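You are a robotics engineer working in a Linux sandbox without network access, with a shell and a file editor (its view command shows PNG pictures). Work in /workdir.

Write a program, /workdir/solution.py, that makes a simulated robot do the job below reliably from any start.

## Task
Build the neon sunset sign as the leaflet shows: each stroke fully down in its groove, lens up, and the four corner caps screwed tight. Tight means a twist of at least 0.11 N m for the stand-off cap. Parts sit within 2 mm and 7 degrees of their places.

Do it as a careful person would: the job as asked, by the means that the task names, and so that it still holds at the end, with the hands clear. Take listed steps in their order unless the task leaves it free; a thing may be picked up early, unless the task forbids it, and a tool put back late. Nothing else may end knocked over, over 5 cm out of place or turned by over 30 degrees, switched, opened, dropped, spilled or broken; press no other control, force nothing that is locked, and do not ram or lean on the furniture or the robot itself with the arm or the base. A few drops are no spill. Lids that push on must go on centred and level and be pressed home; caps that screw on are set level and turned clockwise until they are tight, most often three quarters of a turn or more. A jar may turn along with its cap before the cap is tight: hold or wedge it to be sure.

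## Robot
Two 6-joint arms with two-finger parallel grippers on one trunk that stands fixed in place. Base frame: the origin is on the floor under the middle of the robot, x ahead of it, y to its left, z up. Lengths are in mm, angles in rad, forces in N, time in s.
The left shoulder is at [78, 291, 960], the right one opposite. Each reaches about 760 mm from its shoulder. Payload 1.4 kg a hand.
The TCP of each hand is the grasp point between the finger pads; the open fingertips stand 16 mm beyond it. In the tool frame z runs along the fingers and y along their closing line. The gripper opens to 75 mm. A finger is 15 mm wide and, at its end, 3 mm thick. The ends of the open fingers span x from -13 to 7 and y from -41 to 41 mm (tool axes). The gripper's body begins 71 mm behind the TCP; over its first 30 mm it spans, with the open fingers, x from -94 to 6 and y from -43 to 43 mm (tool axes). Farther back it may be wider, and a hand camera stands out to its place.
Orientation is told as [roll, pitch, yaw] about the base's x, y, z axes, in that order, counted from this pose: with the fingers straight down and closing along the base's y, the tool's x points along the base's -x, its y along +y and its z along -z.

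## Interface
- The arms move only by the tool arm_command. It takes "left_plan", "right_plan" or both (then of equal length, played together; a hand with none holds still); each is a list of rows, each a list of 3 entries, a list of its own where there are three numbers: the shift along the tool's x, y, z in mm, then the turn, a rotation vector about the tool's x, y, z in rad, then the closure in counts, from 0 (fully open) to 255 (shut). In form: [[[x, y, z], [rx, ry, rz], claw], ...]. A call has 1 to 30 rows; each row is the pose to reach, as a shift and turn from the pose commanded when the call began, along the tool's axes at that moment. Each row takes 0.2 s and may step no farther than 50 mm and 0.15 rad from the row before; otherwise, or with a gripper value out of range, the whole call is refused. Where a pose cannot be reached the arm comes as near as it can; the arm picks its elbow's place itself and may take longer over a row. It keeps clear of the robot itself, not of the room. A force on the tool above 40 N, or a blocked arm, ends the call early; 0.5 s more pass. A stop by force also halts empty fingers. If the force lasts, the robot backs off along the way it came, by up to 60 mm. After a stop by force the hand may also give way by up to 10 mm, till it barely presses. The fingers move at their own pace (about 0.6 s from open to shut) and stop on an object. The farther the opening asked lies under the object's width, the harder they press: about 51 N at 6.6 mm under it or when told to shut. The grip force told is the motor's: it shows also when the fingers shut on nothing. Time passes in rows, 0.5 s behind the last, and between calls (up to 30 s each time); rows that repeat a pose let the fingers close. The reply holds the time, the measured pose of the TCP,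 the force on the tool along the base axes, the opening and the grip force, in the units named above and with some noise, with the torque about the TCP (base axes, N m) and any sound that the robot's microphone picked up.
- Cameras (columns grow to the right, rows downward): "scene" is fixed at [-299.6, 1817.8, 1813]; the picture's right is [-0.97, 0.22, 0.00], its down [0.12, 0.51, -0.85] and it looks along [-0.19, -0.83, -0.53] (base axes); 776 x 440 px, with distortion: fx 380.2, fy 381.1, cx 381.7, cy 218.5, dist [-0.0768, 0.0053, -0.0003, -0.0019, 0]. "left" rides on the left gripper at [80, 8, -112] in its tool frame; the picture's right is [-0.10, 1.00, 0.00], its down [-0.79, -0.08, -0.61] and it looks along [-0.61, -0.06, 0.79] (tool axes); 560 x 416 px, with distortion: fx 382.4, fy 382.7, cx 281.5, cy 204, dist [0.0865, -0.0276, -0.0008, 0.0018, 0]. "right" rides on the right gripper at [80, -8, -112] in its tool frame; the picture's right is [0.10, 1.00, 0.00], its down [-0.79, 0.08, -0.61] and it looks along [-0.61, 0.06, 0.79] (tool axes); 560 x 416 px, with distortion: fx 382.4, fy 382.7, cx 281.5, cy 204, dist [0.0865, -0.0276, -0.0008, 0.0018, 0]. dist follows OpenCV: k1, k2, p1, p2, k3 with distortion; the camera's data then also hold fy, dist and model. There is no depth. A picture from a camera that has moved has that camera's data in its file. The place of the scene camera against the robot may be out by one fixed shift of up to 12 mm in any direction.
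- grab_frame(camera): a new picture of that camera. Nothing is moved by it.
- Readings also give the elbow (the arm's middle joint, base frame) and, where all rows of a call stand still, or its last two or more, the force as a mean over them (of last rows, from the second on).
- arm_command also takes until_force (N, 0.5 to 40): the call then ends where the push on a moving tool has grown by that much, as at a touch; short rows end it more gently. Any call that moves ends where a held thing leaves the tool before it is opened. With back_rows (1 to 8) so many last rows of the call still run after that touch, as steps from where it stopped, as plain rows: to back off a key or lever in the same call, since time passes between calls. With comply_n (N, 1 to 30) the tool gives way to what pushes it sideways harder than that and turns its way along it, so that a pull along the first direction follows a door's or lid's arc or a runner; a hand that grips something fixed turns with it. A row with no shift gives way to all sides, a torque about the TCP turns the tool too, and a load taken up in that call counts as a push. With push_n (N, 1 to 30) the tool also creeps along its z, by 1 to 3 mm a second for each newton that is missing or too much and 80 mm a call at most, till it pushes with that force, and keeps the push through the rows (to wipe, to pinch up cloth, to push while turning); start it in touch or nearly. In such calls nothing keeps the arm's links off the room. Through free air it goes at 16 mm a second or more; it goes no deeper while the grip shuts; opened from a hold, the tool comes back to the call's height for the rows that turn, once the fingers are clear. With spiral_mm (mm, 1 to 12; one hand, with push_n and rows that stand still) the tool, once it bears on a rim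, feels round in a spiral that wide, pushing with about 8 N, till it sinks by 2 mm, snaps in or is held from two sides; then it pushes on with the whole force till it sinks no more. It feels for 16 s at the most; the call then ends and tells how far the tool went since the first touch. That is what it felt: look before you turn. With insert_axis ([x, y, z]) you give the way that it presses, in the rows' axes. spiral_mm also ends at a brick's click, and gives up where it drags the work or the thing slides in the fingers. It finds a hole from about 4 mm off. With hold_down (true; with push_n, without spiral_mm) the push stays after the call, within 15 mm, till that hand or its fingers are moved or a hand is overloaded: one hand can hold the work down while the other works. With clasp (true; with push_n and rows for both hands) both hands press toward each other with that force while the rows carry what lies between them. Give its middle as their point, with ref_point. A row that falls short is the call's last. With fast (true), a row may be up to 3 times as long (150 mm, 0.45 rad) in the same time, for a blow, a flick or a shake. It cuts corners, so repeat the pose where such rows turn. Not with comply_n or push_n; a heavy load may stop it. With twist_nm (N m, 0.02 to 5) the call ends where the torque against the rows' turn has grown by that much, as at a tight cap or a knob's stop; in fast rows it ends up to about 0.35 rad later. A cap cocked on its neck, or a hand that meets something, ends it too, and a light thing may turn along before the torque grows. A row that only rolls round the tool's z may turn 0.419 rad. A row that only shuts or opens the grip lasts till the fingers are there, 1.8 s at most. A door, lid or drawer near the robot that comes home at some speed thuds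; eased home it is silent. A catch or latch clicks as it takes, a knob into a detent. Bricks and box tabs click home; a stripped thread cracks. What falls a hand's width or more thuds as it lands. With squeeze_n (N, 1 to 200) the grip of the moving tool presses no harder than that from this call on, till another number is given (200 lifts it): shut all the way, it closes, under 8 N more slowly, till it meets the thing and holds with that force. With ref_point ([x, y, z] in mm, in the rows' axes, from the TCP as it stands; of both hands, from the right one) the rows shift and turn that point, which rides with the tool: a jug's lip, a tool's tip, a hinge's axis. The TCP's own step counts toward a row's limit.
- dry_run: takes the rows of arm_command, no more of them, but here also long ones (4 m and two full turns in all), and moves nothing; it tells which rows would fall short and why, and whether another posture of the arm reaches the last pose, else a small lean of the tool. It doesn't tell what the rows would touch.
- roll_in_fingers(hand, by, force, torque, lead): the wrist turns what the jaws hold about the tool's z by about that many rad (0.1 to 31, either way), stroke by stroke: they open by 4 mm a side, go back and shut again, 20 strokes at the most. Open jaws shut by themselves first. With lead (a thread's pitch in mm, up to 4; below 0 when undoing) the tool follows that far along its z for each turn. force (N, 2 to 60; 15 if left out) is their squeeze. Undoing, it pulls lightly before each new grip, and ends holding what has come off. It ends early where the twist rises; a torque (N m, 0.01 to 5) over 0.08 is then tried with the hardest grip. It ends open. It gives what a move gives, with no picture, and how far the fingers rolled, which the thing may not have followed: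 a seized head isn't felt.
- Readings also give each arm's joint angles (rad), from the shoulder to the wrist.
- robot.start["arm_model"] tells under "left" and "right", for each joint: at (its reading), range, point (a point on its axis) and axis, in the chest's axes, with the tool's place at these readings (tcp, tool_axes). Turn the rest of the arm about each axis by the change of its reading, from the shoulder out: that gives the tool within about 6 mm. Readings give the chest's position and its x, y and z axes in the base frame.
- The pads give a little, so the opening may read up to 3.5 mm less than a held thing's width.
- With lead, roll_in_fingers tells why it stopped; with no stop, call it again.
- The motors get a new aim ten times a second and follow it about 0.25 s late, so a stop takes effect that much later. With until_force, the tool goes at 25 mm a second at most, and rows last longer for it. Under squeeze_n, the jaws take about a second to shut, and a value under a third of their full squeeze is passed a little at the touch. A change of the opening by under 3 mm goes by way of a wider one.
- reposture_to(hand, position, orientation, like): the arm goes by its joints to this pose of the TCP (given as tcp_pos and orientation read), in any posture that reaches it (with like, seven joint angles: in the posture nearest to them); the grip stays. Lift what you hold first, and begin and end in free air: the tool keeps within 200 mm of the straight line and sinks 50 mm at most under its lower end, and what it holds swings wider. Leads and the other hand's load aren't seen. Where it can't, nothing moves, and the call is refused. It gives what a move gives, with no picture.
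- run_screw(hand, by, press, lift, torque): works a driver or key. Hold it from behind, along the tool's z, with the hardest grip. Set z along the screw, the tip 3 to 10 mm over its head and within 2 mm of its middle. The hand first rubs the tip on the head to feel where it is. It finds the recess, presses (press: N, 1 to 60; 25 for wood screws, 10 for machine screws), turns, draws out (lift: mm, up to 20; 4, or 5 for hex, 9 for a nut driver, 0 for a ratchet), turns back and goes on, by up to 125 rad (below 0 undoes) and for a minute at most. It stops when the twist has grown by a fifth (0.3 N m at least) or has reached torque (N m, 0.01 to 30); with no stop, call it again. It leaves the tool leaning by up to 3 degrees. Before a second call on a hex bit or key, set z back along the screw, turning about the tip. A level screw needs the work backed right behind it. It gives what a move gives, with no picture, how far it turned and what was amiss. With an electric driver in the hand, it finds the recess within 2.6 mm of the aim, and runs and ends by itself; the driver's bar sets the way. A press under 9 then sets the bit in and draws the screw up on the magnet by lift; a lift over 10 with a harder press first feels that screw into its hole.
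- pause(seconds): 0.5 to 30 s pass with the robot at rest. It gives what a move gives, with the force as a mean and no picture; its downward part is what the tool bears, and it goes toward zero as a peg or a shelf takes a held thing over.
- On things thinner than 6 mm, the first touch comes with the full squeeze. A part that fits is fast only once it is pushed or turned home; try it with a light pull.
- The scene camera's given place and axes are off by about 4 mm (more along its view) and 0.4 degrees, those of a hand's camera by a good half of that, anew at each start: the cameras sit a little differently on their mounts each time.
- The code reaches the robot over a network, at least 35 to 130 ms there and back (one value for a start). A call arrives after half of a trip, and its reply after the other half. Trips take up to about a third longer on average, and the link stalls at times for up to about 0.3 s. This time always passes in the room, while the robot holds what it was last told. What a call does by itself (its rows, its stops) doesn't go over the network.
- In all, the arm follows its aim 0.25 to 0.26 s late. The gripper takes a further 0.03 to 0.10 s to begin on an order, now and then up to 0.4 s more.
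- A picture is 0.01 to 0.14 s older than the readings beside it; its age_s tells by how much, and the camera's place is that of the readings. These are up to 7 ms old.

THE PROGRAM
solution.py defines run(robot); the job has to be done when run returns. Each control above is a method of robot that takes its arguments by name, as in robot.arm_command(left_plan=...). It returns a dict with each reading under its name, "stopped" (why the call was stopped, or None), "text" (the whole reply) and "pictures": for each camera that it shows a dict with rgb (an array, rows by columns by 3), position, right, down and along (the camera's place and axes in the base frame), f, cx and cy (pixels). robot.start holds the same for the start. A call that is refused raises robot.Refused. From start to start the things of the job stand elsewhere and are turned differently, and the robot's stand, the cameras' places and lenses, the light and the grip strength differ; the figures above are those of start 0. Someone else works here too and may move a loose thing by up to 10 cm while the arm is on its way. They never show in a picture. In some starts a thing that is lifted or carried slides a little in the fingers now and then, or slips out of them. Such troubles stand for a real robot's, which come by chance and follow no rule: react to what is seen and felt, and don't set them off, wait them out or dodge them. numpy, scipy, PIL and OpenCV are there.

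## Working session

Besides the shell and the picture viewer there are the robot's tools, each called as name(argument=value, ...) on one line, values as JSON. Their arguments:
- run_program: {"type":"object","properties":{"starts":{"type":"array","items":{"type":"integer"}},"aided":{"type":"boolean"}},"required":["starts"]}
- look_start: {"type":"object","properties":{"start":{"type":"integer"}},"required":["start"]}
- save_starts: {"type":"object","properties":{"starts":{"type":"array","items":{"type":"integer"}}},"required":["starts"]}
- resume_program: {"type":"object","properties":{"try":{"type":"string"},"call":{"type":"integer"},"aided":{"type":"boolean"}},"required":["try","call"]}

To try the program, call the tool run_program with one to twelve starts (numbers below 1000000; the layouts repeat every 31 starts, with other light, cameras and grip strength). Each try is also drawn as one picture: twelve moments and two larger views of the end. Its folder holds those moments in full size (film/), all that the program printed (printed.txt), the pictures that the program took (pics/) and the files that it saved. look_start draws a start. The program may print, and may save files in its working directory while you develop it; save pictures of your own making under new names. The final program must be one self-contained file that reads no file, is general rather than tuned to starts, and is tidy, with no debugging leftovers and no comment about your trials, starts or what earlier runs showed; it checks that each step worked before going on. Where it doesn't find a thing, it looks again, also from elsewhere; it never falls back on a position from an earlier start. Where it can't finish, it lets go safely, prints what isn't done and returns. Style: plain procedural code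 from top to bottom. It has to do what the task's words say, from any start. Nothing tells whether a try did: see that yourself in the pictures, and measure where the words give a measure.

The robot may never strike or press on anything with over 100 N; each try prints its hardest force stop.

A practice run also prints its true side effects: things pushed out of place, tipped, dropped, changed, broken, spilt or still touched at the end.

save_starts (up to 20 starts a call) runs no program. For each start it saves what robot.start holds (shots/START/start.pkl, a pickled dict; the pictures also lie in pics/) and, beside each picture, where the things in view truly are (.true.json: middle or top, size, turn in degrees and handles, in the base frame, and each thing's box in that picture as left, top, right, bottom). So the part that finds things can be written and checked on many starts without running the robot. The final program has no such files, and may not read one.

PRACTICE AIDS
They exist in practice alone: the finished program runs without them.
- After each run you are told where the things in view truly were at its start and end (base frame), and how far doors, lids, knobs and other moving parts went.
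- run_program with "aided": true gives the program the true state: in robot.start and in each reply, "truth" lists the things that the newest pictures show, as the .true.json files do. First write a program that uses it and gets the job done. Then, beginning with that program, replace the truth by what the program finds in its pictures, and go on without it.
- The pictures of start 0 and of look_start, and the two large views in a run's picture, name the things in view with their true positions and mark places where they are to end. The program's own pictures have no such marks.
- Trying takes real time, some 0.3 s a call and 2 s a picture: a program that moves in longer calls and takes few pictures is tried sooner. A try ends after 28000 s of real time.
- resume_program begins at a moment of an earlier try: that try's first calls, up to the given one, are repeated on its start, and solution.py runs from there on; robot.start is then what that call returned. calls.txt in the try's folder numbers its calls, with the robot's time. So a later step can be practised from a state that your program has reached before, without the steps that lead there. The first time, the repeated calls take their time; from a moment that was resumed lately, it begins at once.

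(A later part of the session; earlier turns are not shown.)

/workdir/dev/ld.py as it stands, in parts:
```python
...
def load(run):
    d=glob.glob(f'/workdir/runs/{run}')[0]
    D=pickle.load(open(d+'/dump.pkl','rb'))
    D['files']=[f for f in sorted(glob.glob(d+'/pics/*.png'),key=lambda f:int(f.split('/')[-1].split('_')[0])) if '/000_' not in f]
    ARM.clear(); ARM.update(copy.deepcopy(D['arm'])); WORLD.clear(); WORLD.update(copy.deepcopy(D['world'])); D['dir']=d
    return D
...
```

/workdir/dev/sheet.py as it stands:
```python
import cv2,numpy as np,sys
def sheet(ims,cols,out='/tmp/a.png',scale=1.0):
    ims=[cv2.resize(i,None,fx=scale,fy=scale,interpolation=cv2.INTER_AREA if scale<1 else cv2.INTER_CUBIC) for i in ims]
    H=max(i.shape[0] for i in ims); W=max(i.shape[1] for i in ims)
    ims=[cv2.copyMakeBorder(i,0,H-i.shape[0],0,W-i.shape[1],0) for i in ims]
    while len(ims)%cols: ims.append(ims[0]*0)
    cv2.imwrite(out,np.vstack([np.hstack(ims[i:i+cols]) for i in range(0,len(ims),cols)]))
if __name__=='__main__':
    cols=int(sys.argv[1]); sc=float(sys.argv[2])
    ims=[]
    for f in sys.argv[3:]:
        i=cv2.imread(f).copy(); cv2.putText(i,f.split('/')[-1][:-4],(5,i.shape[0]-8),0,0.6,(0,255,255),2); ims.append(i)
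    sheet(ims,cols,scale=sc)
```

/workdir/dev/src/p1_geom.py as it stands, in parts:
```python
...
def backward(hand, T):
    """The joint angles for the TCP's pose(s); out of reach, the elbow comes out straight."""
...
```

```bash
cd /workdir/dev; cat src/p2_board.py src/p3_parts.py
```

```text
# ---------------------------------------------------------------- pictures

def make_view(hand, picture, joints, width):
    """A hand camera's picture with its lens and with the camera's pose by the calibration."""
    rgb = np.ascontiguousarray(picture['rgb'])
    view = {
        'hand': hand, 'joints': joints, 'width': width, 'rgb': rgb,
        'smooth': cv2.GaussianBlur(rgb.astype(np.float32), (0, 0), 0.6),
        'lens': np.array([[picture['f'], 0, picture['cx']],
                          [0, picture.get('fy', picture['f']), picture['cy']], [0, 0, 1]]),
        'dist': np.array(picture.get('dist', np.zeros(5)), float),
        'camera': true_pose(hand, joints) @ true_mount(hand),
    }
    view['free'] = free_of_hand(view)
    return view


def to_pixels(view, points):
    """The pixels of points that are given in the camera's frame."""
    depth = np.maximum(points[..., 2], 1e-3)
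    x, y = points[..., 0] / depth, points[..., 1] / depth
    k1, k2, p1, p2, k3 = view['dist']
    r2 = np.minimum(x * x + y * y, 2.0)
    radial = 1 + r2 * (k1 + r2 * (k2 + r2 * k3))
    x, y = np.clip(x, -5, 5), np.clip(y, -5, 5)
    lens = view['lens']
    return np.stack([lens[0, 0] * (x * radial + 2 * p1 * x * y + p2 * (r2 + 2 * x * x)) + lens[0, 2],
                     lens[1, 1] * (y * radial + p1 * (r2 + 2 * y * y) + 2 * p2 * x * y) + lens[1, 2]], -1)


def project(view, points, camera=None):
    return to_pixels(view, apply(inverse(view['camera'] if camera is None else camera), points))


def on_level(view, pixels, height):
    """Where the lines of sight through these pixels meet the level at this height."""
    flat = cv2.undistortPoints(np.asarray(pixels, float).reshape(-1, 1, 2), view['lens'], view['dist'])
    sight = np.c_[flat[:, 0], np.ones(len(flat))] @ view['camera'][:3, :3].T
    eye = view['camera'][:3, 3]
    return eye + sight * ((height - eye[2]) / np.minimum(sight[:, 2], -1e-3))[:, None]


def at_pixels(mask, pixels):
    """A mask's values at these pixels; False outside of the picture."""
    x, y = np.rint(pixels[..., 0]).astype(int), np.rint(pixels[..., 1]).astype(int)
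    inside = (x >= 0) & (y >= 0) & (x < mask.shape[1]) & (y < mask.shape[0])
    return inside & (mask[np.clip(y, 0, mask.shape[0] - 1), np.clip(x, 0, mask.shape[1] - 1)] > 0)


def sample(image, pixels):
    """A picture's values at a two-dimensional array of pixels."""
    pixels = pixels.astype(np.float32)
    return cv2.remap(image, pixels[..., 0], pixels[..., 1], cv2.INTER_LINEAR, borderMode=cv2.BORDER_REPLICATE)


def fill_hull(mask, pixels):
    cv2.fillConvexPoly(mask, cv2.convexHull(np.int32(np.rint(pixels * 16))), 1, shift=4)


# A finger's cross-sections from its tip back: z, front x, back x, thickness.
FINGER = np.array([[16, 5.7, -5, 3.0], [-3, 5.7, -19, 5.5], [-18, 5.7, -30, 10.5], [-45, 6, -55, 21.0],
                   [-62, 6, -80, 25.0], [-72, 6, -94, 25.0]])
BODY_ROW = 320


def finger_points(width, side):
    return np.array([[[x, side * (0.507 * width + y), z] for x in (front, back) for y in (0, thick)]
                     for z, front, back, thick in FINGER])


def free_of_hand(view):
    """The pixels that the hand itself doesn't hide."""
    hidden = np.zeros(view['rgb'].shape[:2], np.uint8)
    for side in (1, -1):
        pixels = project(view, finger_points(view['width'], side), true_mount(view['hand']))
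        for near, far in zip(pixels, pixels[1:]):
            fill_hull(hidden, np.vstack([near, far]))
    hidden[BODY_ROW:] = 1
    margin = 7 if len(ARM[view['hand']]['sights']) >= 5 else 21
    free = 1 - cv2.dilate(hidden, np.ones((margin, margin), np.uint8))
    free[:2], free[:, :2], free[:, -2:] = 0, 0, 0
    return free


def peaks(strength, offsets, reach):
    """For each row of edge strengths the offset of the best edge, and that edge's strength."""
    best = np.argmax(strength * np.exp(-0.5 * (offsets / reach) ** 2), 1)
    inner = (best > 0) & (best < len(offsets) - 1)
    best, rows = np.clip(best, 1, len(offsets) - 2), np.arange(len(best))
    before, top, after = strength[rows, best - 1], strength[rows, best], strength[rows, best + 1]
    fine = np.clip(0.5 * (before - after) / np.minimum(before - 2 * top + after, -1e-6), -1, 1)
    return offsets[best] + fine * (offsets[1] - offsets[0]), top * inner


def robust_step(jacobian, misses, scale, stiffness=0.0, pull=0.0):
    """A least-squares step that disregards outliers, and the information behind it."""
    step = np.zeros(jacobian.shape[1])
    for _ in range(5):
        weights = 1 / (1 + ((misses + jacobian @ step) / scale) ** 2)
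        information = jacobian.T @ (weights[:, None] * jacobian)
        step = -np.linalg.solve(information + stiffness + 1e-6 * np.eye(len(step)),
                                jacobian.T @ (weights * misses) + pull)
    return step, information


def edge_jacobian(view, relative, points, normals):
    """How pixels move along their normals as the points' frame shifts and turns in itself."""
    base = to_pixels(view, apply(relative, points))
    steps = np.diag([0.1] * 3 + [0.001] * 3)
    moved = [to_pixels(view, apply(relative @ pose(s[:3], s[3:]), points)) for s in steps]
    return np.stack([((m - base) * normals).sum(1) / s.sum() for m, s in zip(moved, steps)], 1)


# ---------------------------------------------------------------- the board

def measure_board(view, relative, reach, free):
    """Board edges in the picture: their points, pixel normals and how far off they lie."""
    eye = inverse(relative)[:3, 3]
    slope = ((eye[:2] - EDGE_POINTS) * EDGE_NORMALS).sum(1) / eye[2]
    groove = EDGE_OWNERS >= 0
    # Of a groove's bright floor the near rim and the far wall's foot are seen.
    points = np.c_[EDGE_POINTS, np.where(groove & (slope < 0), -GROOVE_DEPTH, 0.0)]
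    seen = np.where(groove, np.abs(slope) * GROOVE_DEPTH < 2 * GROOVE_HALF_WIDTH - 2.5, slope < 0)
    seen &= ~np.isin(EDGE_OWNERS, list(WORLD['filled'])) & (apply(relative, points)[:, 2] > 30)
    pixels = to_pixels(view, apply(relative, points))
    seen &= at_pixels(free, pixels)
    if seen.sum() < 5:
        return None
    points, pixels, outward = points[seen], pixels[seen], np.c_[EDGE_NORMALS[seen], np.zeros(seen.sum())]
    tangents = to_pixels(view, apply(relative, points + np.cross(outward, [0, 0, 0.5]))) - pixels
    normals = unit(tangents[:, ::-1] * [1, -1])
    normals *= np.sign(((to_pixels(view, apply(relative, points + 0.5 * outward)) - pixels) * normals).sum(1))[:, None]
    offsets = np.arange(-reach - 1, reach + 1.01, 0.5)
    profile = sample(view['smooth'], pixels[:, None] + normals[:, None] * offsets[:, None]).mean(2)
    fall = (profile[:, :-2] - profile[:, 2:]) * np.where(groove[seen], 1, -1)[:, None]
    off, strength = peaks(fall, offsets[1:-1], reach)
    found = strength > 5
    return points[found], normals[found], off[found], seen.sum()


ANYWHERE = np.diag([0.002] * 3 + [100.0] * 3)


def fit_board(view, relative, reaches=(8, 5, 3, 2, 2), free=None, stiffness=None):
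    """Refines the board's pose in the camera's frame by its edges and its strokes; None if unseen."""
    free = view['free'] if free is None else free
    bare, moved = free.copy(), np.zeros(6)
    for groove in WORLD['filled']:
        bare[silhouette(view, GROOVES[groove][0], view['camera'] @ relative @ seat_of(groove), 3) > 0] = 0
    for reach in reaches:
        found = [measure_board(view, relative, reach, bare)]
        for groove in WORLD['filled']:
            seat = seat_of(groove)
            edges = measure_thing(view, GROOVES[groove][0], relative @ seat, reach, free, sunk=True)
            found.append(edges and (apply(seat, edges[0][::2]), edges[1][::2], edges[2][::2], edges[3] / 2))
        found = [edges for edges in found if edges]
        if sum(len(edges[0]) for edges in found) < 20:
            return None
        points, normals, off = (np.concatenate([edges[k] for edges in found]) for k in range(3))
        jacobian = edge_jacobian(view, relative, points, normals)
        step, information = robust_step(jacobian, -off, max(reach / 5, 0.6), ANYWHERE if stiffness is None else stiffness,
                                        0 if stiffness is None else stiffness @ moved)
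        relative, moved = relative @ pose(step[:3], step[3:]), moved + step
    hits = int((np.abs(jacobian @ step - off) < 0.8).sum())
    return {'relative': relative, 'information': information, 'hits': hits,
            'share': hits / sum(edges[3] for edges in found)}


def groove_template(yaw):
    image = np.zeros((140, 140), np.float32)
    for groove, (kind, *_) in enumerate(GROOVES):
        if groove not in WORLD['filled']:
            line = apply(pose(turn=(0, 0, yaw)) @ seat_of(groove), MESHES[kind][:, 5])[:, :2]
            cv2.polylines(image, [np.int32((line + 210) / 3 * 8)], False, 1, 2, shift=3)
    image = cv2.GaussianBlur(image, (0, 0), 1.2)
    return image - cv2.GaussianBlur(image, (0, 0), 4)


def search_board(view, middle, span, yaws):
    """Looks for the grooves' pattern within span of a place, at these yaws."""
    run = np.arange(-span - 210, span + 210, 3.0)
    x, y = np.meshgrid(middle[0] + run, middle[1] + run)
    pixels = project(view, np.dstack([x, y, np.full_like(x, BOARD_Z)]))
    above = sample(view['smooth'], pixels).min(2)
    ground = cv2.morphologyEx(above, cv2.MORPH_OPEN, np.ones((6, 6), np.uint8))
    ridges = np.clip((above - ground) / (ground + 10), 0, 0.8) * at_pixels(view['free'], pixels)
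    guesses = []
    for yaw in yaws:
        _, score, _, (col, row) = cv2.minMaxLoc(
            cv2.matchTemplate(ridges.astype(np.float32), groove_template(yaw), cv2.TM_CCORR))
        guesses.append((score, x[0, col] + 210, y[row, 0] + 210, yaw))
    fits = [fit_board(view, inverse(view['camera']) @ flat_pose(x, y, BOARD_Z, yaw), (12, 10, 8, 6, 4, 3, 2, 2))
            for _, x, y, yaw in sorted(guesses, reverse=True)[:6]]
    return max(filter(sound_fit, fits), key=lambda fit: fit['hits'], default=None)


def sound_fit(fit):
    return fit is not None and fit['hits'] >= 60 and fit['share'] > 0.5


# ---------------------------------------------------------------- calibration

def record_board(view, fit):
    """Keeps a sight of the board for the calibration."""
    middle = apply(inverse(fit['relative']) @ inverse(MOUNT[view['hand']]), TIP)
    carry = np.eye(6)
    carry[:3, 3:] = -np.cross(np.eye(3), middle)
    spread = (carry @ np.linalg.inv(fit['information'] / 0.5 ** 2 + 1e-6 * np.eye(6)) @ carry.T
              + np.diag([0.6 ** 2] * 3 + [0.002 ** 2] * 3))
    ARM[view['hand']]['sights'].append({'joints': view['joints'], 'relative': fit['relative'] @ pose(middle),
                                        'middle': middle, 'whiten': np.linalg.inv(np.linalg.cholesky(spread))})


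def stacked(records):
    return {key: np.array([record[key] for record in records]) for key in records[0]} if records else None


def softened(misses, scale):
    return (misses / (1 + (misses ** 2).sum(1, keepdims=True) / scale) ** 0.25).ravel()


def calibrate(marks=()):
    """Fits both arms' errors and the board's place to the sights of the board and of loose things."""
    count = len(ERROR_SPREAD)
    sights = {hand: stacked(ARM[hand]['sights']) for hand in HANDS}
    marks = {hand: stacked([mark for mark in marks if mark['hand'] == hand]) for hand in HANDS}

    def misses(x):
        from_board = inverse(flat_pose(x[-3], x[-2], BOARD_Z, x[-1] / 200))
        out, places, things = [x[:-3]], [], []
        for hand, errors in zip(HANDS, x[:-3].reshape(2, count) * ERROR_SPREAD):
            mount = true_mount(hand, errors)
            if sights[hand]:
                gap = from_board @ true_pose(hand, sights[hand]['joints'], errors) @ mount @ sights[hand]['relative']
                miss = np.c_[gap[:, :3, 3] - sights[hand]['middle'], Rotation.from_matrix(gap[:, :3, :3]).as_rotvec()]
                out.append(softened(np.einsum('nij,nj->ni', sights[hand]['whiten'], miss), 40))
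            if marks[hand]:
                cameras = true_pose(hand, marks[hand]['joints'], errors) @ mount
                eyes, lines = cameras[:, :3, 3], np.einsum('nij,nj->ni', cameras[:, :3, :3], marks[hand]['line'])
                places += list(eyes + lines * ((marks[hand]['height'] - eyes[:, 2]) / lines[:, 2])[:, None])
                things += list(marks[hand]['thing'])
        if places:
            same = np.equal.outer(things, things)
            out.append(softened((places - same @ places / same.sum(1)[:, None])[:, :2] / 1.2, 6))
        return np.concatenate(out)

    board = WORLD['board']
    start = np.r_[ARM['left']['errors'] / ERROR_SPREAD, ARM['right']['errors'] / ERROR_SPREAD,
                  board[:2, 3], 200 * yaw_of(board)]
    x = least_squares(misses, start, max_nfev=8).x
    for hand, errors in zip(HANDS, x[:-3].reshape(2, count) * ERROR_SPREAD):
        ARM[hand]['errors'] = errors
    WORLD['board'] = flat_pose(x[-3], x[-2], BOARD_Z, x[-1] / 200)
    WORLD['misses'] = misses(x)  #DBG

# ---------------------------------------------------------------- colours

COLOUR_OF = {'sun': 'orange', 'ray': 'yellow', 'hull': 'red', 'mainsail': 'white', 'jib': 'pink',
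             'long wave': 'blue', 'short wave': 'green', 'gull': 'white', 'cap': 'white'}

# Each colour's log ratios of red to green and of green to blue, less those of the table's wood.
HUES = [('wood', 0, 0), ('wood', 0.05, 0.1), ('yellow', 0.02, 0.65), ('yellow', 0.07, 1.3),
        ('orange', 0.45, 0.45), ('orange', 0.62, 0.85), ('red', 0.85, -0.2), ('red', 1.1, -0.08),
        ('pink', 0.45, -0.58), ('pink', 0.62, -0.58), ('blue', -0.62, -0.74), ('blue', -0.82, -0.82),
        ('green', -0.85, 0.06), ('green', -1.08, 0.18), ('white', -0.16, -0.26),
        ('other', -0.27, -0.62), ('other', -1.3, -0.4)]
COLOURS = sorted({name for name, *_ in HUES})


def hue_table():
    a, b = np.meshgrid(np.arange(-100, 101) / 50, np.arange(-100, 101) / 50, indexing='ij')
    nearest = np.argmin([np.hypot(a - hue_a, b - hue_b) for _, hue_a, hue_b in HUES], 0)
    return np.array([COLOURS.index(name) for name, *_ in HUES], np.uint8)[nearest]


HUE_TABLE = hue_table()


def log_ratios(image):
    logs = np.log(image + 2)
    return logs[..., 0] - logs[..., 1], logs[..., 1] - logs[..., 2]


def learn_wood(hand, rgb):
    """Takes the table's colour, as this hand's camera shows it, from a picture with enough of it."""
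    image = cv2.blur(rgb.astype(np.float32), (3, 3))
    a, b = log_ratios(image)
    wood = (image[..., 1] > 70) & (a > 0.05) & (a < 0.35) & (b > 0.2) & (b < 0.55)
    if wood.mean() > 0.2:
        ARM[hand]['wood'] = np.median(image[wood], 0)


def colour_mask(view, colour):
    if 'colours' not in view:
        wood = ARM[view['hand']]['wood']
        a, b = (np.clip(np.rint((ratio - own) * 50), -100, 100).astype(int) + 100
                for ratio, own in zip(log_ratios(view['smooth']), log_ratios(wood)))
        bright = view['smooth'].max(2) > 0.3 * wood.max()
        view['colours'] = np.where(bright, HUE_TABLE[a, b], COLOURS.index('other'))
    return np.uint8(view['colours'] == COLOURS.index(colour))


# ---------------------------------------------------------------- outlines

def stroke_creases(mesh):
    """Points on a stroke's mesh edges, their directions, and the normals of the faces beside them."""
    around = np.roll(mesh, -1, 1) - mesh
    along = np.diff(mesh, axis=0)
    faces = unit(np.cross(around[:-1], along))
    creases = [np.dstack([mesh[:-1] + along / 2, unit(along), faces, np.roll(faces, 1, 1)]).reshape(-1, 12)]
    for end, outward in ((0, -unit(along[0].mean(0))), (-1, unit(along[-1].mean(0)))):
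        for corner, edge, face in zip(mesh[end], around[end], faces[end]):
            count = max(1, round(norm(edge) / 1.6))
            creases += [np.r_[corner + edge * (k + 0.5) / count, unit(edge), face, outward] for k in range(count)]
    return np.vstack(creases).reshape(-1, 4, 3)


def cap_creases():
    """The rim of a cap's bright top, in the form of a stroke's creases."""
    angles = np.linspace(0, 2 * math.pi, 40, endpoint=False)
    out = np.c_[np.cos(angles), np.sin(angles), np.zeros(40)]
    up = np.tile([0, 0, 1.0], (40, 1))
    return np.stack([CAP_TOP_RADIUS * out + CAP_HEIGHT * up, np.cross(up, out),
                     up + 0.01 * out, 0.01 * out - up], 1)


CREASES = {kind: stroke_creases(mesh) for kind, mesh in MESHES.items() if kind != 'cap'}
CREASES['cap'] = cap_creases()
SUNK_CREASES = {kind: stroke_creases(stroke_mesh(kind, SUNK_PROFILE)) for kind in LINES}


def silhouette(view, kind, T, margin=0):
    """The pixels that a thing covers at the pose T."""
    mask = np.zeros(view['free'].shape, np.uint8)
    points = apply(inverse(view['camera']) @ T, MESHES[kind])
    pixels = to_pixels(view, points)
    if points[..., 2].min() > 20 and at_pixels(view['free'], pixels).any():
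        for near, far in zip(pixels, pixels[1:]):
            fill_hull(mask, np.vstack([near, far]))
    return cv2.dilate(mask, np.ones((2 * margin + 1,) * 2, np.uint8)) if margin else mask


def measure_thing(view, kind, relative, reach, free, sunk=False):
    """A thing's outline in the picture: its points, pixel normals and how far off they lie."""
    points, directions, one, other = (SUNK_CREASES if sunk else CREASES)[kind].transpose(1, 0, 2)
    sight = inverse(relative)[:3, 3] - points
    pixels = to_pixels(view, apply(relative, points))
    seen = (((one * sight).sum(1) > 0) != ((other * sight).sum(1) > 0)) & at_pixels(free, pixels)
    if seen.sum() < 8:
        return None
    points, pixels, outward = points[seen], pixels[seen], unit(one + other)[seen]
    tangents = to_pixels(view, apply(relative, points + 0.5 * directions[seen])) - pixels
    normals = unit(tangents[:, ::-1] * [1, -1])
    normals *= np.sign(((to_pixels(view, apply(relative, points + 0.5 * outward)) - pixels) * normals).sum(1))[:, None]
    offsets = np.arange(-reach - 3, reach + 3.01, 0.5)
    places = pixels[:, None] + normals[:, None] * offsets[:, None]
    profile = sample(view['smooth'], places)
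    own = sample(colour_mask(view, COLOUR_OF[kind]).astype(np.float32), places)
    change, inside = profile[:, 5:-3] - profile[:, 3:-5], unit(profile[:, :-8])
    # A change of shade counts for less than a change of hue.
    shade = (change * inside).sum(2) * (0.2 if COLOUR_OF[kind] == 'white' else 0.9) ** 0.5
    strength = np.sqrt(np.maximum((change ** 2).sum(2) - shade ** 2, 0))
    if kind == 'cap':
        bluish = profile[..., 2] - 0.4 * profile[..., 0]
        strength = np.maximum(bluish[:, 3:-5] - bluish[:, 5:-3], 0) * (0.1 + own[:, :-8])
    else:
        strength *= cv2.blur(np.clip(own[:, :-8] - own[:, 8:], 0, 1), (3, 1))
    off, strength = peaks(strength, offsets[4:-4], reach)
    found = (strength > 3) & at_pixels(free, pixels + normals * off[:, None])
    return points[found], normals[found], off[found], seen.sum()


def stiffness_about(T, frame, spread):
    """How firmly the pose T is believed in, from its spread along and about another frame's axes."""
    relative = inverse(frame) @ T
    carry = np.zeros((6, 6))
    carry[:3, :3] = carry[3:, 3:] = relative[:3, :3]
    carry[:3, 3:] = np.cross(np.eye(3), relative[:3, 3]) @ relative[:3, :3]
    return carry.T @ np.diag(1 / np.square(spread)) @ carry


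LYING_FLAT = np.diag(1 / np.square([30, 30, 0.05, 0.002, 0.002, 1.0]))


def fit_thing(view, kind, T, stiffness=LYING_FLAT, reaches=(6, 4, 3, 2), free=None, sunk=False):
    """Refines a thing's pose by its outline; None where it isn't seen."""
    free = view['free'] if free is None else free
    relative, moved = inverse(view['camera']) @ T, np.zeros(6)
    for reach in reaches:
        edges = measure_thing(view, kind, relative, reach, free, sunk)
        if edges is None or len(edges[0]) < 8:
            return None
        points, normals, off, tried = edges
        jacobian = edge_jacobian(view, relative, points, normals)
        step, information = robust_step(jacobian, -off, reach / 3, stiffness, stiffness @ moved)
        relative, moved = relative @ pose(step[:3], step[3:]), moved + step
    hits = int((np.abs(jacobian @ step - off) < 1.0).sum())
    return {'kind': kind, 'pose': view['camera'] @ relative, 'hits': hits, 'share': hits / tried,
            'information': information}


def overlap(view, kind, T, free=None):
    """How well a thing's silhouette and the patch of its colour agree, and how much of it is in sight."""
    free = view['free'] if free is None else free
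    if kind == 'cap':
        whole = np.zeros(free.shape, np.uint8)
        fill_hull(whole, project(view, apply(T, CREASES['cap'][:, 0])))
    else:
        whole = silhouette(view, kind, T)
    own = colour_mask(view, COLOUR_OF[kind]) & free
    near = own & cv2.dilate(whole, np.ones((13, 13), np.uint8))
    return ((whole & own).sum() / max(((whole & free) | near).sum(), 1), (whole & free).sum() / max(whole.sum(), 1))


# ---------------------------------------------------------------- finding loose things

CELL = 1.5


def flat_guesses(view, kind, middle, level):
    """The likeliest upright poses of a stroke whose colour shows round this place."""
    run = np.arange(-66, 67) * CELL
    x, y = np.meshgrid(middle[0] + run, middle[1] + run)
    pixels = project(view, np.dstack([x, y, np.full_like(x, level + 8)]))
    votes = at_pixels(view['free'], pixels) * (2.0 * at_pixels(colour_mask(view, COLOUR_OF[kind]), pixels) - 1)
    eye = view['camera'][:3, 3]
    parallax = (middle[:2] - eye[:2]) / (eye[2] - level - 8)
    half = min(52, int((norm(MESHES[kind][..., :2]).max() + 8 * norm(parallax)) / CELL) + 3)
    guesses = []
    for yaw in np.radians(np.arange(0, 180 if kind in REVERSIBLE else 360, 8)):
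        line = apply(pose(turn=(0, 0, yaw)), MESHES[kind][:, 5])[:, :2]
        template = np.zeros((2 * half + 1,) * 2, np.float32)
        cv2.polylines(template, [np.int32(((line + parallax * z) / CELL + half) * 8) for z in (-6, -2, 1, 4)],
                      False, 1, 4, shift=3)
        _, score, _, (col, row) = cv2.minMaxLoc(cv2.matchTemplate(np.float32(votes), template, cv2.TM_CCORR))
        guesses.append((score / template.sum(), score, x[0, col + half], y[row + half, 0], yaw))
    guesses.sort(key=lambda guess: -guess[1])
    best = guesses[:1] + [guess for guess in guesses if abs(wrap(guess[4] - guesses[0][4])) > 0.3][:1]
    return [flat_pose(x, y, level, yaw) for share, _, x, y, yaw in best if share > 0.2]


def patches(view, colour, level):
    """The middles and lengths, on a level, of the patches of a colour that are of a part's size."""
    mask = cv2.morphologyEx(colour_mask(view, colour) & view['free'], cv2.MORPH_OPEN, np.ones((3, 3), np.uint8))
    count, labels, stats, _ = cv2.connectedComponentsWithStats(mask)
    found = []
    for label in np.nonzero(stats[1:, cv2.CC_STAT_AREA] >= 30)[0] + 1:
        points = on_level(view, np.argwhere(labels == label)[::3, ::-1], level + 8)
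        middle, length = points.mean(0), np.ptp(points, axis=0).max()
        sight = middle - view['camera'][:3, 3]
        if 8 < length < 150 and norm(sight) < 600 and norm(sight[:2]) < -1.7 * sight[2]:
            found.append((middle, length))
    return found


def find_things(view, kinds, level=TABLE_Z, where=lambda place: True):
    """The things of these kinds that stand upright on a level in this view."""
    found = []
    for colour in sorted({COLOUR_OF[kind] for kind in kinds}):
        for middle, length in patches(view, colour, level):
            fits = []
            for kind in kinds:
                if COLOUR_OF[kind] != colour or not where(middle) or kind == 'cap' and length > 40:
                    continue
                if kind == 'cap':
                    guesses = [flat_pose(*on_level(view, project(view, middle), level + CAP_HEIGHT)[0, :2], level, 0)]
                else:
                    guesses = flat_guesses(view, kind, middle, level)
                fits += filter(None, [fit_thing(view, kind, guess) for guess in guesses])
            for fit in fits:
                fit['match'], fit['sight'] = overlap(view, fit['kind'], fit['pose'])
                fit['score'] = fit['match'] * fit['share'] * fit['sight'] ** 0.3
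            best = max(fits, key=lambda fit: fit['score'], default=None)
            if best and best['score'] > 0.25:
                found.append(best)
    return found
```

```bash
cd /workdir/dev; cat src/p6_survey.py src/p7_work.py src/dbg.py x_first.py ld.py; cat fake.py
```

```text
# ---------------------------------------------------------------- the survey

# Heading, radius, height and tilt of the hand for views of the whole table.
SURVEY = [(30, 130, 945, 8), (-5, 130, 945, 8), (-50, 170, 945, 10), (-32, 300, 955, 10), (-28, 410, 945, 14),
          (-3, 380, 950, 12), (24, 370, 950, 12), (10, 250, 950, 6)]
# Distance, roll, tilt, sideways lean and the place looked at, for the calibration's views of the board.
BOARD_VIEWS = [(280, -85, 25, 0, 0, 40), (200, -45, 15, -15, -40, 60), (200, 0, 35, 0, 30, -40),
               (220, 20, -5, 0, -60, 70), (270, 45, 25, 15, 0, 0), (220, 90, 20, 0, 0, 60), (180, -15, 10, 0, -40, 90)]


def begin(robot):
    WORLD.clear()
    WORLD.update(robot=robot, board=flat_pose(-900, 0, BOARD_Z, 0), filled=set(), capped=set(), things=[],
                 fixtures=np.full(MAP_SHAPE, TABLE_Z, np.float32))
    for hand in HANDS:
        ARM[hand] = {'errors': np.zeros(len(ERROR_SPREAD)), 'sights': [], 'claw': 0, 'adrift': False,
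                     'wood': np.array([166.0, 138.0, 99.0])}
        if hand in robot.start['pictures']:
            learn_wood(hand, robot.start['pictures'][hand]['rgb'])
    take_readings(robot.start)
    for hand in HANDS:
        ARM[hand]['aim'] = ARM[hand]['read']


def refreshed(view):
    """The view with its camera's pose by the newest calibration."""
    view['camera'] = true_pose(view['hand'], view['joints']) @ true_mount(view['hand'])
    view['free'] = free_of_hand(view)
    return view


def board_known():
    return WORLD['board'][0, 3] > 0


def sight_board(view):
    """Looks for the board in a view, and adds what is seen of it to the calibration."""
    board = WORLD['board']
    if board_known():
        fit = search_board(refreshed(view), board[:2, 3], 60, yaw_of(board) + np.radians(np.arange(-15, 16, 3)))
    else:
        fit = search_board(refreshed(view), (500, 0), 270, np.radians(np.arange(0, 360, 4)))
    if fit and fit['hits'] > (80 if board_known() else 150):
        if not board_known():
            WORLD['board'] = levelled(view['camera'] @ fit['relative'], BOARD_Z)
        record_board(view, fit)
        calibrate()
    log('board', view['hand'], fit and (fit['hits'], round(fit['share'], 2)), WORLD['board'][:2, 3])  #DBG


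def levelled(T, level):
    return flat_pose(T[0, 3], T[1, 3], level, yaw_of(T))


def off_board(view):
    """A test for places on the table that the board doesn't hide in this view."""
    def test(place):
        seen = apply(inverse(WORLD['board']), on_level(view, project(view, place), BOARD_Z)[0])
        return (np.abs(seen[:2]) > BOARD_HALF).any()
    return test


def on_open_table(place):
    cell = np.rint(cells_of(place)).astype(int)
    return at_pixels(WORLD['table'], cell) and not at_pixels(WORLD['fixtures'] > TABLE_Z + 42, cell)


def sightings(views):
    """The loose things in these views; each as a list of its sightings, the best one first."""
    fits, groups = [], []
    for view in views:
        beside_board = off_board(view)
        for fit in find_things(view, list(COLOUR_OF), where=lambda place: on_open_table(place) and beside_board(place)):
            fits.append(dict(fit, view=view))
    for fit in sorted(fits, key=lambda fit: -fit['score']):
        group = next((group for group in groups if norm((group[0]['pose'] - fit['pose'])[:2, 3]) < 22), None)
        if group is None and fit['score'] > 0.5:
            groups.append([fit])
        elif group and group[0]['kind'] == fit['kind']:
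            group.append(fit)
    return groups


def survey():
    """Finds the board, calibrates both arms on it, and finds all that lies on the table."""
    views = []
    for hand in HANDS:
        park(hand)
    for hand in HANDS:
        for heading, radius, z, tilt in SURVEY:
            travel(hand, polar_pose(hand, heading, radius, z, tilt), SHUT)
            views.append(look(hand))
            if heading < -20:
                sight_board(views[-1])
        for distance, roll, tilt, side, x, y in BOARD_VIEWS if board_known() else []:
            s = SIDE[hand]
            T = view_pose(hand, WORLD['board'][:3, 3] + [x, y * s, 0], distance, roll * s, tilt, side * s)
            if T is not None and travel(hand, T):
                views.append(look(hand))
                sight_board(views[-1])
        park(hand)
    map_table([refreshed(view) for view in views])
    groups = sightings(views)
    marks = []
    for number, group in enumerate(groups):
        for fit in group:
            if fit['score'] > 0.62 and fit['sight'] > 0.9:
                view, middle = fit['view'], apply(fit['pose'], [0, 0, CAP_HEIGHT if fit['kind'] == 'cap' else 8])
                marks.append({'hand': view['hand'], 'joints': view['joints'], 'thing': number,
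                              'line': apply(inverse(view['camera']), middle), 'height': middle[2]})
    calibrate(marks)
    WORLD['things'] = [{'kind': group[0]['kind'], 'pose': levelled(group[0]['pose'], TABLE_Z)} for group in groups]
    log('things', sorted((g[0]['kind'], g[0]['pose'][:2, 3].round().tolist(), round(float(g[0]['score']), 2), len(g)) for g in groups))  #DBG
    log('errors', *[ARM[h]['errors'] / ERROR_SPREAD for h in HANDS])  #DBG

# ---------------------------------------------------------------- picking up

def refit(view, thing, height_spread=1.0):
    """A thing's pose as seen from close by; None if it isn't there."""
    stiffness = np.diag(1 / np.square([30, 30, height_spread, 0.003, 0.003, 1.0]))
    fit = fit_thing(view, thing['kind'], thing['pose'], stiffness, (10, 7, 5, 3, 2))
    if fit:
        log('  refit', thing['kind'], (fit['pose'] - thing['pose'])[:3, 3], math.degrees(wrap(yaw_of(fit['pose']) - yaw_of(thing['pose']))), fit['hits'], fit['share'])  #DBG
    return fit['pose'] if fit and fit['share'] > 0.5 else None


def see_grip(view, held, spread, free=None):
    """Measures how the held thing lies in the fingers; False if it isn't seen there."""
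    T = view['camera'] @ inverse(true_mount(view['hand']))
    expected = T @ held['grip']
    fit = fit_thing(view, held['kind'], expected, stiffness_about(expected, T @ pose(TIP - [0, 0, 4]), spread),
                    (7, 5, 3, 2, 2), free)
    if fit:
        d = inverse(expected) @ fit['pose']  #DBG
        log('  grip', d[:3, 3], np.degrees(turn_of(d)), fit['hits'], fit['share'])  #DBG
    if not fit or fit['share'] < 0.4:
        return False
    held['grip'] = inverse(T) @ fit['pose']
    return True


def pick(hand, thing, grasp):
    kind = thing['kind']
    hold, width = GRASPS[kind]['pose'][grasp], GRASPS[kind]['width'][grasp]
    travel(hand, within_reach(hand, raised(thing['pose'] @ hold, 40)), claw_for(width + PICK_ROOM))
    for height, level in ((14, 1.0), (0, 0.7)):
        seen = refit(look(hand), thing)
        if seen is None:
            return None
        thing['pose'] = seen
        settle(hand, raised(seen @ hold, height), level, 1.0 if not height else 3, 0.012)
    seen = refit(look(hand), thing, 0.5)
    set_grip(hand, 0)
    log('closed', ARM[hand]['width'], WORLD['reply'][hand + '_grasp_force'])  #DBG
    held = {'kind': kind, 'grip': inverse(tool(hand)) @ seen}
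    see_grip(look(hand), held, [2, 2, 0.7, 0.03, 0.03, 0.08])
    WORLD['things'] = [other for other in WORLD['things'] if other is not thing]
    ARM[hand]['held'] = held
    return held


# ---------------------------------------------------------------- setting a stroke in

def see_board(view, held=None, spread=(3, 3, 1.0, 0.004, 0.004, 0.02)):
    """Measures where the board lies as seen by this hand in this posture."""
    T = view['camera'] @ inverse(true_mount(view['hand']))
    free = view['free'] & (1 - silhouette(view, held['kind'], T @ held['grip'], 4)) if held else view['free']
    board = WORLD['board']
    near = pose(apply(T, TIP) * [1, 1, 0] + [0, 0, BOARD_Z])
    fit = fit_board(view, inverse(view['camera']) @ board, free=free, stiffness=stiffness_about(board, near, spread))
    if fit:
        d = inverse(near) @ view['camera'] @ fit['relative'] @ inverse(board) @ near  #DBG
        log('  board', d[:3, 3], np.degrees(turn_of(d)), fit['hits'], fit['share'])  #DBG
    if not fit or fit['hits'] < 30 or fit['share'] < 0.45:
        return False
    WORLD['board'] = view['camera'] @ fit['relative']
    return True


def clear_of_grooves(view):
    """The free pixels less those of the empty grooves, whose floors look like a white stroke."""
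    mask = view['free'].copy()
    for groove, (kind, *_) in enumerate(GROOVES):
        if groove not in WORLD['filled']:
            pixels = project(view, apply(WORLD['board'] @ seat_of(groove), MESHES[kind][:, [1, 9]] + [0, 0, 1]))
            if at_pixels(view['free'], pixels).any():
                cv2.fillPoly(mask, [np.int32(np.vstack([pixels[:, 0], pixels[::-1, 1]]))], 0)
    return mask


def insert(hand, held, groove, way):
    def goal(height):
        return raised(seats_for(groove)[way], GROOVE_DEPTH + height) @ inverse(held['grip'])

    WORLD['board'] = levelled(WORLD['board'], BOARD_Z)
    travel(hand, within_reach(hand, goal(25)))
    view = look(hand)
    see_grip(view, held, [2, 0.5, 2, 0.02, 0.08, 0.03])
    see_board(view, held)
    settle(hand, goal(5), 1.0, 2)
    view = look(hand)
    see_grip(view, held, [0.5, 0.3, 0.5, 0.01, 0.02, 0.01])
    see_board(view, held, (0.5, 0.5, 0.4, 0.002, 0.002, 0.003))
    settle(hand, goal(1.5), 0.35, 1.0, 0.005)
    log('above', off_seat(tool(hand) @ held['grip'], groove))  #DBG
    for depth in (-2, -5, -9):
        start, end = aim(hand), nudge(hand, goal(depth))
        drive(hand, [blend(start, end, 0.5), end])
        log('down', depth, off_seat(tool(hand) @ held['grip'], groove), WORLD['reply'][hand + '_force'])  #DBG
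    view = look(hand)
    set_grip(hand, ARM[hand]['width'] + RELEASE_ROOM)
    log('released', off_seat(tool(hand) @ held['grip'], groove), ARM[hand]['width'])  #DBG
    ARM[hand]['held'] = None
    drive(hand, [raised(tool(hand), 8), raised(tool(hand), 30)])
    view = look(hand)
    see_board(view, {'kind': held['kind'], 'grip': inverse(tool(hand)) @ seats_for(groove)[0]})
    fit = fit_thing(view, held['kind'], seats_for(groove)[0], np.diag(1 / np.square([3, 3, 3, 0.1, 0.1, 0.1])), sunk=True)
    log('RESULT', groove, fit and off_seat(fit['pose'], groove), fit and fit['share'])  #DBG
    WORLD['filled'].add(groove)

import pickle, time, copy  #DBG
VIEWS = []  #DBG
TRACE = []  #DBG
def log(*a):  #DBG
    line = ' '.join(str(x) for x in ['[%.0f c%d v%d]' % (WORLD.get('time', 0), WORLD.get('calls', 0), len(VIEWS) - 1)] + [np.round(x, 2).tolist() if isinstance(x, (np.ndarray, float, np.floating)) else x for x in a])  #DBG
    open('log.txt', 'a').write(line + '\n')  #DBG
def trace(tag, reply, plans):  #DBG
    TRACE.append((tag, {k: v for k, v in reply.items() if k not in ('pictures', 'truth')}, {h: ARM[h]['aim'].copy() for h in HANDS}))  #DBG
    WORLD['calls'] = WORLD.get('calls', 0) + 1  #DBG
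    extra = [l for l in reply['text'].split('\n') if l and not l.startswith(('left_', 'right_', 'chest', 't:')) and 'joints allow' not in l]  #DBG
    if extra: log('TEXT', *extra)  #DBG
def snapshot():  #DBG
    return copy.deepcopy(dict(arm=ARM, world={k: v for k, v in WORLD.items() if k not in ('robot', 'table', 'unseen', 'fixtures', 'misses', 'reply', 'truth', 'views')}))  #DBG
def keep_view(view, picture):  #DBG
    WORLD['calls'] = WORLD.get('calls', 0) + 1  #DBG
    view['n'] = len(VIEWS)  #DBG
    s = snapshot()  #DBG
    for h in HANDS: s['arm'][h]['sights'] = [0] * len(s['arm'][h]['sights'])  #DBG
    VIEWS.append(dict(hand=view['hand'], joints=view['joints'], width=view['width'], picture={k: v for k, v in picture.items() if k != 'rgb'}, state=s, truth=WORLD.get('truth')))  #DBG
def dump():  #DBG
    pickle.dump(dict(views=VIEWS, trace=TRACE, arm=ARM, world={k: v for k, v in WORLD.items() if k not in ('robot', 'views')}), open('dump.pkl', 'wb'))  #DBG
def off_seat(T, groove, board=None):  #DBG
    d = inverse((WORLD['board'] if board is None else board) @ seat_of(groove)) @ T  #DBG
    if d[0, 0] < 0: d = pose(turn=(0, 0, math.pi)) @ d  #DBG
    return np.r_[d[:3, 3], np.degrees(turn_of(d))]  #DBG
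def work(robot):
    begin(robot)
    survey()
    for groove, (kind, *_) in enumerate(GROOVES):
        plans = [(direct_plan(t, seats_for(groove), 2), t) for t in WORLD['things'] if t['kind'] == kind]
        plans = [p for p in plans if p[0]]
        if not plans: log('NO PLAN', groove); continue
        plan, thing = min(plans, key=lambda p: p[0]['cost'])
        hand = plan['hand']
        log('PLAN', groove, kind, hand, plan['cost'], thing['pose'][:2, 3], 'tilt', 180 - lean_of(GRASPS[kind]['pose'][plan['grasp']]), GRASPS[kind]['width'][plan['grasp']])
        park(OTHER[hand])
        held = pick(hand, thing, plan['grasp'])
        if held: insert(hand, held, groove, plan['target'])
def run(robot):
    t0=time.time()
    try: work(robot)
    finally: print('real', time.time()-t0); dump()
import lib,glob,pickle,cv2,numpy as np,json,re,copy
from lib import *
from sheet import sheet
np.set_printoptions(linewidth=200,suppress=True)
lib.log=lambda *a: print(*[np.round(x, 2).tolist() if isinstance(x, (np.ndarray, float, np.floating)) else x for x in a])
def load(run):
    d=glob.glob(f'/workdir/runs/{run}')[0]
    D=pickle.load(open(d+'/dump.pkl','rb'))
    D['files']=[f for f in sorted(glob.glob(d+'/pics/*.png'),key=lambda f:int(f.split('/')[-1].split('_')[0])) if '/000_' not in f]
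    ARM.clear(); ARM.update(copy.deepcopy(D['arm'])); WORLD.clear(); WORLD.update(copy.deepcopy(D['world'])); D['dir']=d
    return D
def getview(D,i,final=False):
    v=D['views'][i]; pic=dict(v['picture']); pic['rgb']=cv2.imread(D['files'][i])[...,::-1]
    if not final:
        s=copy.deepcopy(v['state']); ARM.update(s['arm']); WORLD.update(s['world'])
    w=make_view(v['hand'],pic,v['joints'],v['width']); w['n']=i
    return w
def bgr(view): return view['rgb'][...,::-1].copy()
def crop(view,c,r,z,gamma=1.0):
    M=np.array([[z,0,-z*(c[0]-r[0])],[0,z,-z*(c[1]-r[1])]],float)
    im=cv2.warpAffine(bgr(view),M,(int(2*r[0]*z),int(2*r[1]*z)),flags=cv2.INTER_CUBIC)
    im=(255*(im/255.)**gamma).astype(np.uint8)
    return im,lambda p:(np.asarray(p)-np.array(c)+r)*z
def dots(im,P,col=(0,255,255),r=1):
    for p in np.reshape(P,(-1,2)):
        if abs(p).max()<5000: cv2.circle(im,(int(p[0]*8),int(p[1]*8)),int(r*8),col,-1,cv2.LINE_AA,3)
def draw(im,v,kind,T,f=lambda p:p,col=(0,255,255),r=1,sunk=False):
    rel=inverse(v['camera'])@T; p,d,a,b=(SUNK_CREASES if sunk else CREASES)[kind].transpose(1,0,2); s=inverse(rel)[:3,3]-p
    dots(im,f(to_pixels(v,apply(rel,p[((a*s).sum(1)>0)!=((b*s).sum(1)>0)]))),col,r)
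KN={'neon sun':'sun','neon ray':'ray','neon hull':'hull','neon mainsail':'mainsail','neon jib':'jib','long neon wave':'long wave','short neon wave':'short wave','neon gull':'gull','stand-off cap':'cap'}
def truth(s):
    th={}
    for c in ['scene','left','right']:
        for t in json.load(open(f'/workdir/shots/{int(s)%31}/pics/000_{c}.true.json'))['things']: th[(t['name'],tuple(t['centre']))]=t
    return list(th.values())
def show(D,idx,cols=4,scale=0.85,zoom=None):
    ims=[]
    for i in idx:
        im=cv2.imread(D['files'][i])
        if zoom: im=cv2.resize(im[max(0,150-zoom*3//4):150+zoom*3//4,280-zoom:280+zoom],None,fx=280/zoom,fy=280/zoom,interpolation=cv2.INTER_CUBIC)
        cv2.putText(im,'v%d'%i,(5,im.shape[0]-8),0,0.7,(0,255,255),2); ims.append(im)
    sheet(ims,cols,scale=scale)
# kinematic stand-in for the robot, to catch slips in the code before a real try
from ld import *
import sys,runpy
class Fake:
    class Refused(Exception): pass
    def __init__(s,n):
        s.start=pickle.load(open(f'../shots/{n}/start.pkl','rb')); s.r=dict(s.start); s.T={}
        for h in HANDS:
            T=pose(s.r[h+'_tcp_pos']); T[:3,:3]=Rotation.from_euler('xyz',s.r[h+'_orientation']).as_matrix()@FINGERS_DOWN; s.T[h]=T
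    def arm_command(s,**k):
        for h in HANDS:
            if h+'_plan' in k:
                p=k[h+'_plan']; prev=np.eye(4)
                for r in p:
                    T=pose(r[0],r[1]); d=inverse(prev)@T; assert norm(d[:3,3])<=50 and norm(turn_of(d))<=.15; prev=T
                s.T[h]=s.T[h]@T; s.r[h+'_tcp_pos']=s.T[h][:3,3].tolist(); s.r[h+'_orientation']=Rotation.from_matrix(s.T[h][:3,:3]@FINGERS_DOWN).as_euler('xyz').tolist(); s.r[h+'_width']=75*(1-p[-1][2]/255)
        s.r['t']+=.2*len(p)+.5; s.r['text']=''; s.r['stopped']=None; return s.r
    def grab_frame(s,camera): return {'pictures':{camera:s.start['pictures'][camera]}}
if __name__=='__main__':
    R=Fake(19); begin(R)
    for h in HANDS:
        park(h); print([round(float(ease(h,polar_pose(h,*p))),2) for p in SURVEY])
        for p in SURVEY: travel(h,polar_pose(h,*p),SHUT); look(h)
    print(R.r['t'],{k:len(g['cost']) for k,g in GRASPS.items()},[len(p) for p in hand_points('left',20)])
    T=truth(24); b=[t for t in T if 'board' in t['name']][0]; WORLD['board']=flat_pose(*b['centre'][:2],770,math.radians(b['yaw']))
    WORLD['things']=[{'kind':KN[t['name']],'pose':flat_pose(*t['centre'][:2],740,math.radians(t['yaw']))} for t in T if t['name'] in KN]
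    import time; t0=time.time()
    for g,(kind,*_) in enumerate(GROOVES):
        print(g,kind,[(lambda p:p and round(float(p['cost']),1))(direct_plan(t,seats_for(g),2)) for t in WORLD['things'] if t['kind']==kind]); WORLD['filled'].add(g)
    print(time.time()-t0)
```

```bash
cd /workdir/dev; grep -v settle ../runs/011_start24/log.txt | cut -c1-220 | head -40; python - <<'E'
from ld import *
D=load('011_start24')
for i,(tag,r,aims) in enumerate(D['trace'][:8]):
    print(i,tag,r['t'],np.round(r['right_joint angles'],2),np.round(r['right_tcp_pos']),np.round(aims['right'][:3,3]),np.round(backward('right',aims['right']),2))
s=pickle.load(open('../shots/24/start.pkl','rb'))
print(s['right_tcp_pos'],s['right_joint angles'])
print([(j['range']) for j in s['arm_model']['right']['joints']] if 'joints' in s['arm_model']['right'] else s['arm_model']['right'])
E
```

```text
[4 c2 v-1] TEXT right hand out of reach, approached as far as the arm can: row 3 (row 3: joint 4 at its end (1 is at the shoulder); short by 38.0 mm and 0.0 rad)
[4 c2 v-1] STOPPED None
[11 c8 v2] board left (97, np.float64(0.84)) [-900.0, 0.0]
[13 c10 v3] board left (505, np.float64(0.93)) [476.13, -119.76]
[15 c12 v4] board left (698, np.float64(0.95)) [485.68, -114.07]
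[27 c21 v8] board left (609, np.float64(0.96)) [481.76, -113.81]
[30 c23 v9] board left (388, np.float64(0.88)) [481.13, -113.87]
[32 c25 v10] board left (288, np.float64(0.85)) [479.69, -115.04]
[35 c27 v11] board left (608, np.float64(0.95)) [480.92, -115.18]
[37 c29 v12] board left (608, np.float64(0.91)) [479.74, -116.37]
[40 c31 v13] board left (327, np.float64(0.94)) [479.83, -115.76]
[44 c33 v14] board left (480, np.float64(0.93)) [479.05, -116.17]
[49 c35 v14] TEXT right hand out of reach, approached as far as the arm can: row 1 (row 1: joint 4 at its end (1 is at the shoulder); short by 45.0 mm and 0.0 rad)
[49 c35 v14] STOPPED None
[52 c37 v14] TEXT right hand out of reach, approached as far as the arm can: row 1 (row 1: joint 4 at its end (1 is at the shoulder); short by 40.0 mm and 0.0 rad)
[52 c37 v14] STOPPED None
[52 c39 v15] TEXT right hand out of reach, approached as far as the arm can: row 1 (row 1: joint 4 at its end (1 is at the shoulder); short by 28.0 mm and 0.0 rad)
[52 c39 v15] STOPPED None
[54 c41 v15] TEXT right hand out of reach, approached as far as the arm can: row 1 (row 1: joint 4 at its end (1 is at the shoulder); short by 44.0 mm and 0.0 rad)
[54 c41 v15] STOPPED None
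[55 c43 v16] TEXT right hand out of reach, approached as far as the arm can: row 1 (row 1: joint 4 at its end (1 is at the shoulder); short by 28.0 mm and 0.0 rad)
[55 c43 v16] STOPPED None
[56 c45 v16] TEXT right hand out of reach, approached as far as the arm can: row 1 (row 1: joint 4 at its end (1 is at the shoulder); short by 45.0 mm and 0.0 rad)
[56 c45 v16] STOPPED None
[56 c46 v17] board right (361, np.float64(0.96)) [476.44, -118.56]
[57 c47 v17] TEXT right hand out of reach, approached as far as the arm can: row 1 (row 1: joint 4 at its end (1 is at the shoulder); short by 43.0 mm and 0.0 rad)
[57 c47 v17] STOPPED None
[59 c49 v17] TEXT right hand out of reach, approached as far as the arm can: row 1 (row 1: joint 4 at its end (1 is at the shoulder); short by 37.0 mm and 0.017 rad)
[59 c49 v17] STOPPED None
[59 c50 v18] board right (328, np.float64(0.95)) [476.52, -118.54]
[60 c51 v18] TEXT right hand out of reach, approached as far as the arm can: row 1 (row 1: joint 4 at its end (1 is at the shoulder); short by 42.0 mm and 0.0 rad)
[60 c51 v18] STOPPED None
[61 c53 v18] TEXT right hand out of reach, approached as far as the arm can: row 1 (row 1: joint 4 at its end (1 is at the shoulder); short by 36.0 mm and 0.017 rad)
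[61 c53 v18] STOPPED None
[61 c54 v19] board right (291, np.float64(0.95)) [476.0, -119.13]
[62 c55 v19] TEXT right hand out of reach, approached as far as the arm can: row 1 (row 1: joint 4 at its end (1 is at the shoulder); short by 47.0 mm and 0.0 rad)
[62 c55 v19] STOPPED None
[64 c57 v19] TEXT right hand out of reach, approached as far as the arm can: row 1 (row 1: joint 4 at its end (1 is at the shoulder); short by 39.0 mm and 0.017 rad)
[64 c57 v19] STOPPED None
[65 c59 v20] TEXT right hand out of reach, approached as far as the arm can: row 1 (row 1: joint 4 at its end (1 is at the shoulder); short by 46.0 mm and 0.0 rad)
0 drive 2.8 [0.22 0.16 0.   1.45 1.52 1.57 0.22] [ 320. -232. 1031.] [ 320. -232. 1031.] [0.22 0.16 1.45 1.52 1.57 0.22]
1 drive 4.0 [ 0.19 -0.25  0.    1.85  1.54  1.57  0.19] [ 215. -261. 1028.] [ 232. -380.  943.] [-0.43 -0.21  2.15  1.13  1.58  0.  ]
2 drive 6.1 [ 0.19 -0.25  0.    1.85  1.54  1.57  0.19] [ 215. -261. 1028.] [ 215. -261. 1028.] [ 0.19 -0.25  1.85  1.54  1.57  0.19]
3 drive 8.4 [ 0.19 -0.25  0.    1.85  1.54  1.57  0.19] [ 215. -261. 1028.] [ 215. -261. 1028.] [ 0.19 -0.25  1.85  1.54  1.57  0.19]
4 drive 10.8 [ 0.19 -0.25  0.    1.85  1.54  1.57  0.19] [ 215. -261. 1028.] [ 215. -261. 1028.] [ 0.19 -0.25  1.85  1.54  1.57  0.19]
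5 drive 13.1 [ 0.19 -0.25  0.    1.85  1.54  1.57  0.19] [ 215. -261. 1028.] [ 215. -261. 1028.] [ 0.19 -0.25  1.85  1.54  1.57  0.19]
6 drive 15.2 [ 0.19 -0.25  0.    1.85  1.54  1.57  0.19] [ 215. -261. 1028.] [ 215. -261. 1028.] [ 0.19 -0.25  1.85  1.54  1.57  0.19]
7 drive 17.4 [ 0.19 -0.25  0.    1.85  1.54  1.57  0.19] [ 215. -261. 1028.] [ 215. -261. 1028.] [ 0.19 -0.25  1.85  1.54  1.57  0.19]
[320.3, -232.2, 1030.9] [0.216, 0.161, 0.0, 1.447, 1.524, 1.566, 0.218]
{'at': [0.21694, 0.1604, 0.0, 1.4467, 1.52367, 1.56573, 0.21799], 'range': [[-2.58309, 3.01942], [-1.53589, 2.05949], [0.0, 0.0], [0.03491, 3.05433], [-1.53589, 1.53589], [0.03491, 3.10669], [-2.05949, 2.05949]], 'point': [[60.0, -300.0, -40.9], [79.5, -295.7, 0.0], [79.5, -295.7, 0.0], [120.7, -286.6, 260.6], [361.9, -233.4, 311.7], [401.3, -224.8, 238.1], [363.0, -233.0, 202.4]], 'axis': [[0.0, 0.0, 1.0], [-0.2153, 0.9766, 0.0], [0.0, 0.0, 0.0], [-0.2153, 0.9766, 0.0], [-0.2153, 0.9766, 0.0], [-0.9765, -0.2153, -0.0107], [0.0094, 0.0073, -0.9999]], 'slides': [False, False, False, False, False, False, False], 'tcp': [320.3, -232.0, 71.0], 'tool_axes': [[-1.0, 0.0011, -0.0094], [0.001, 1.0, 0.0073], [0.0094, 0.0073, -0.9999]]}
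```

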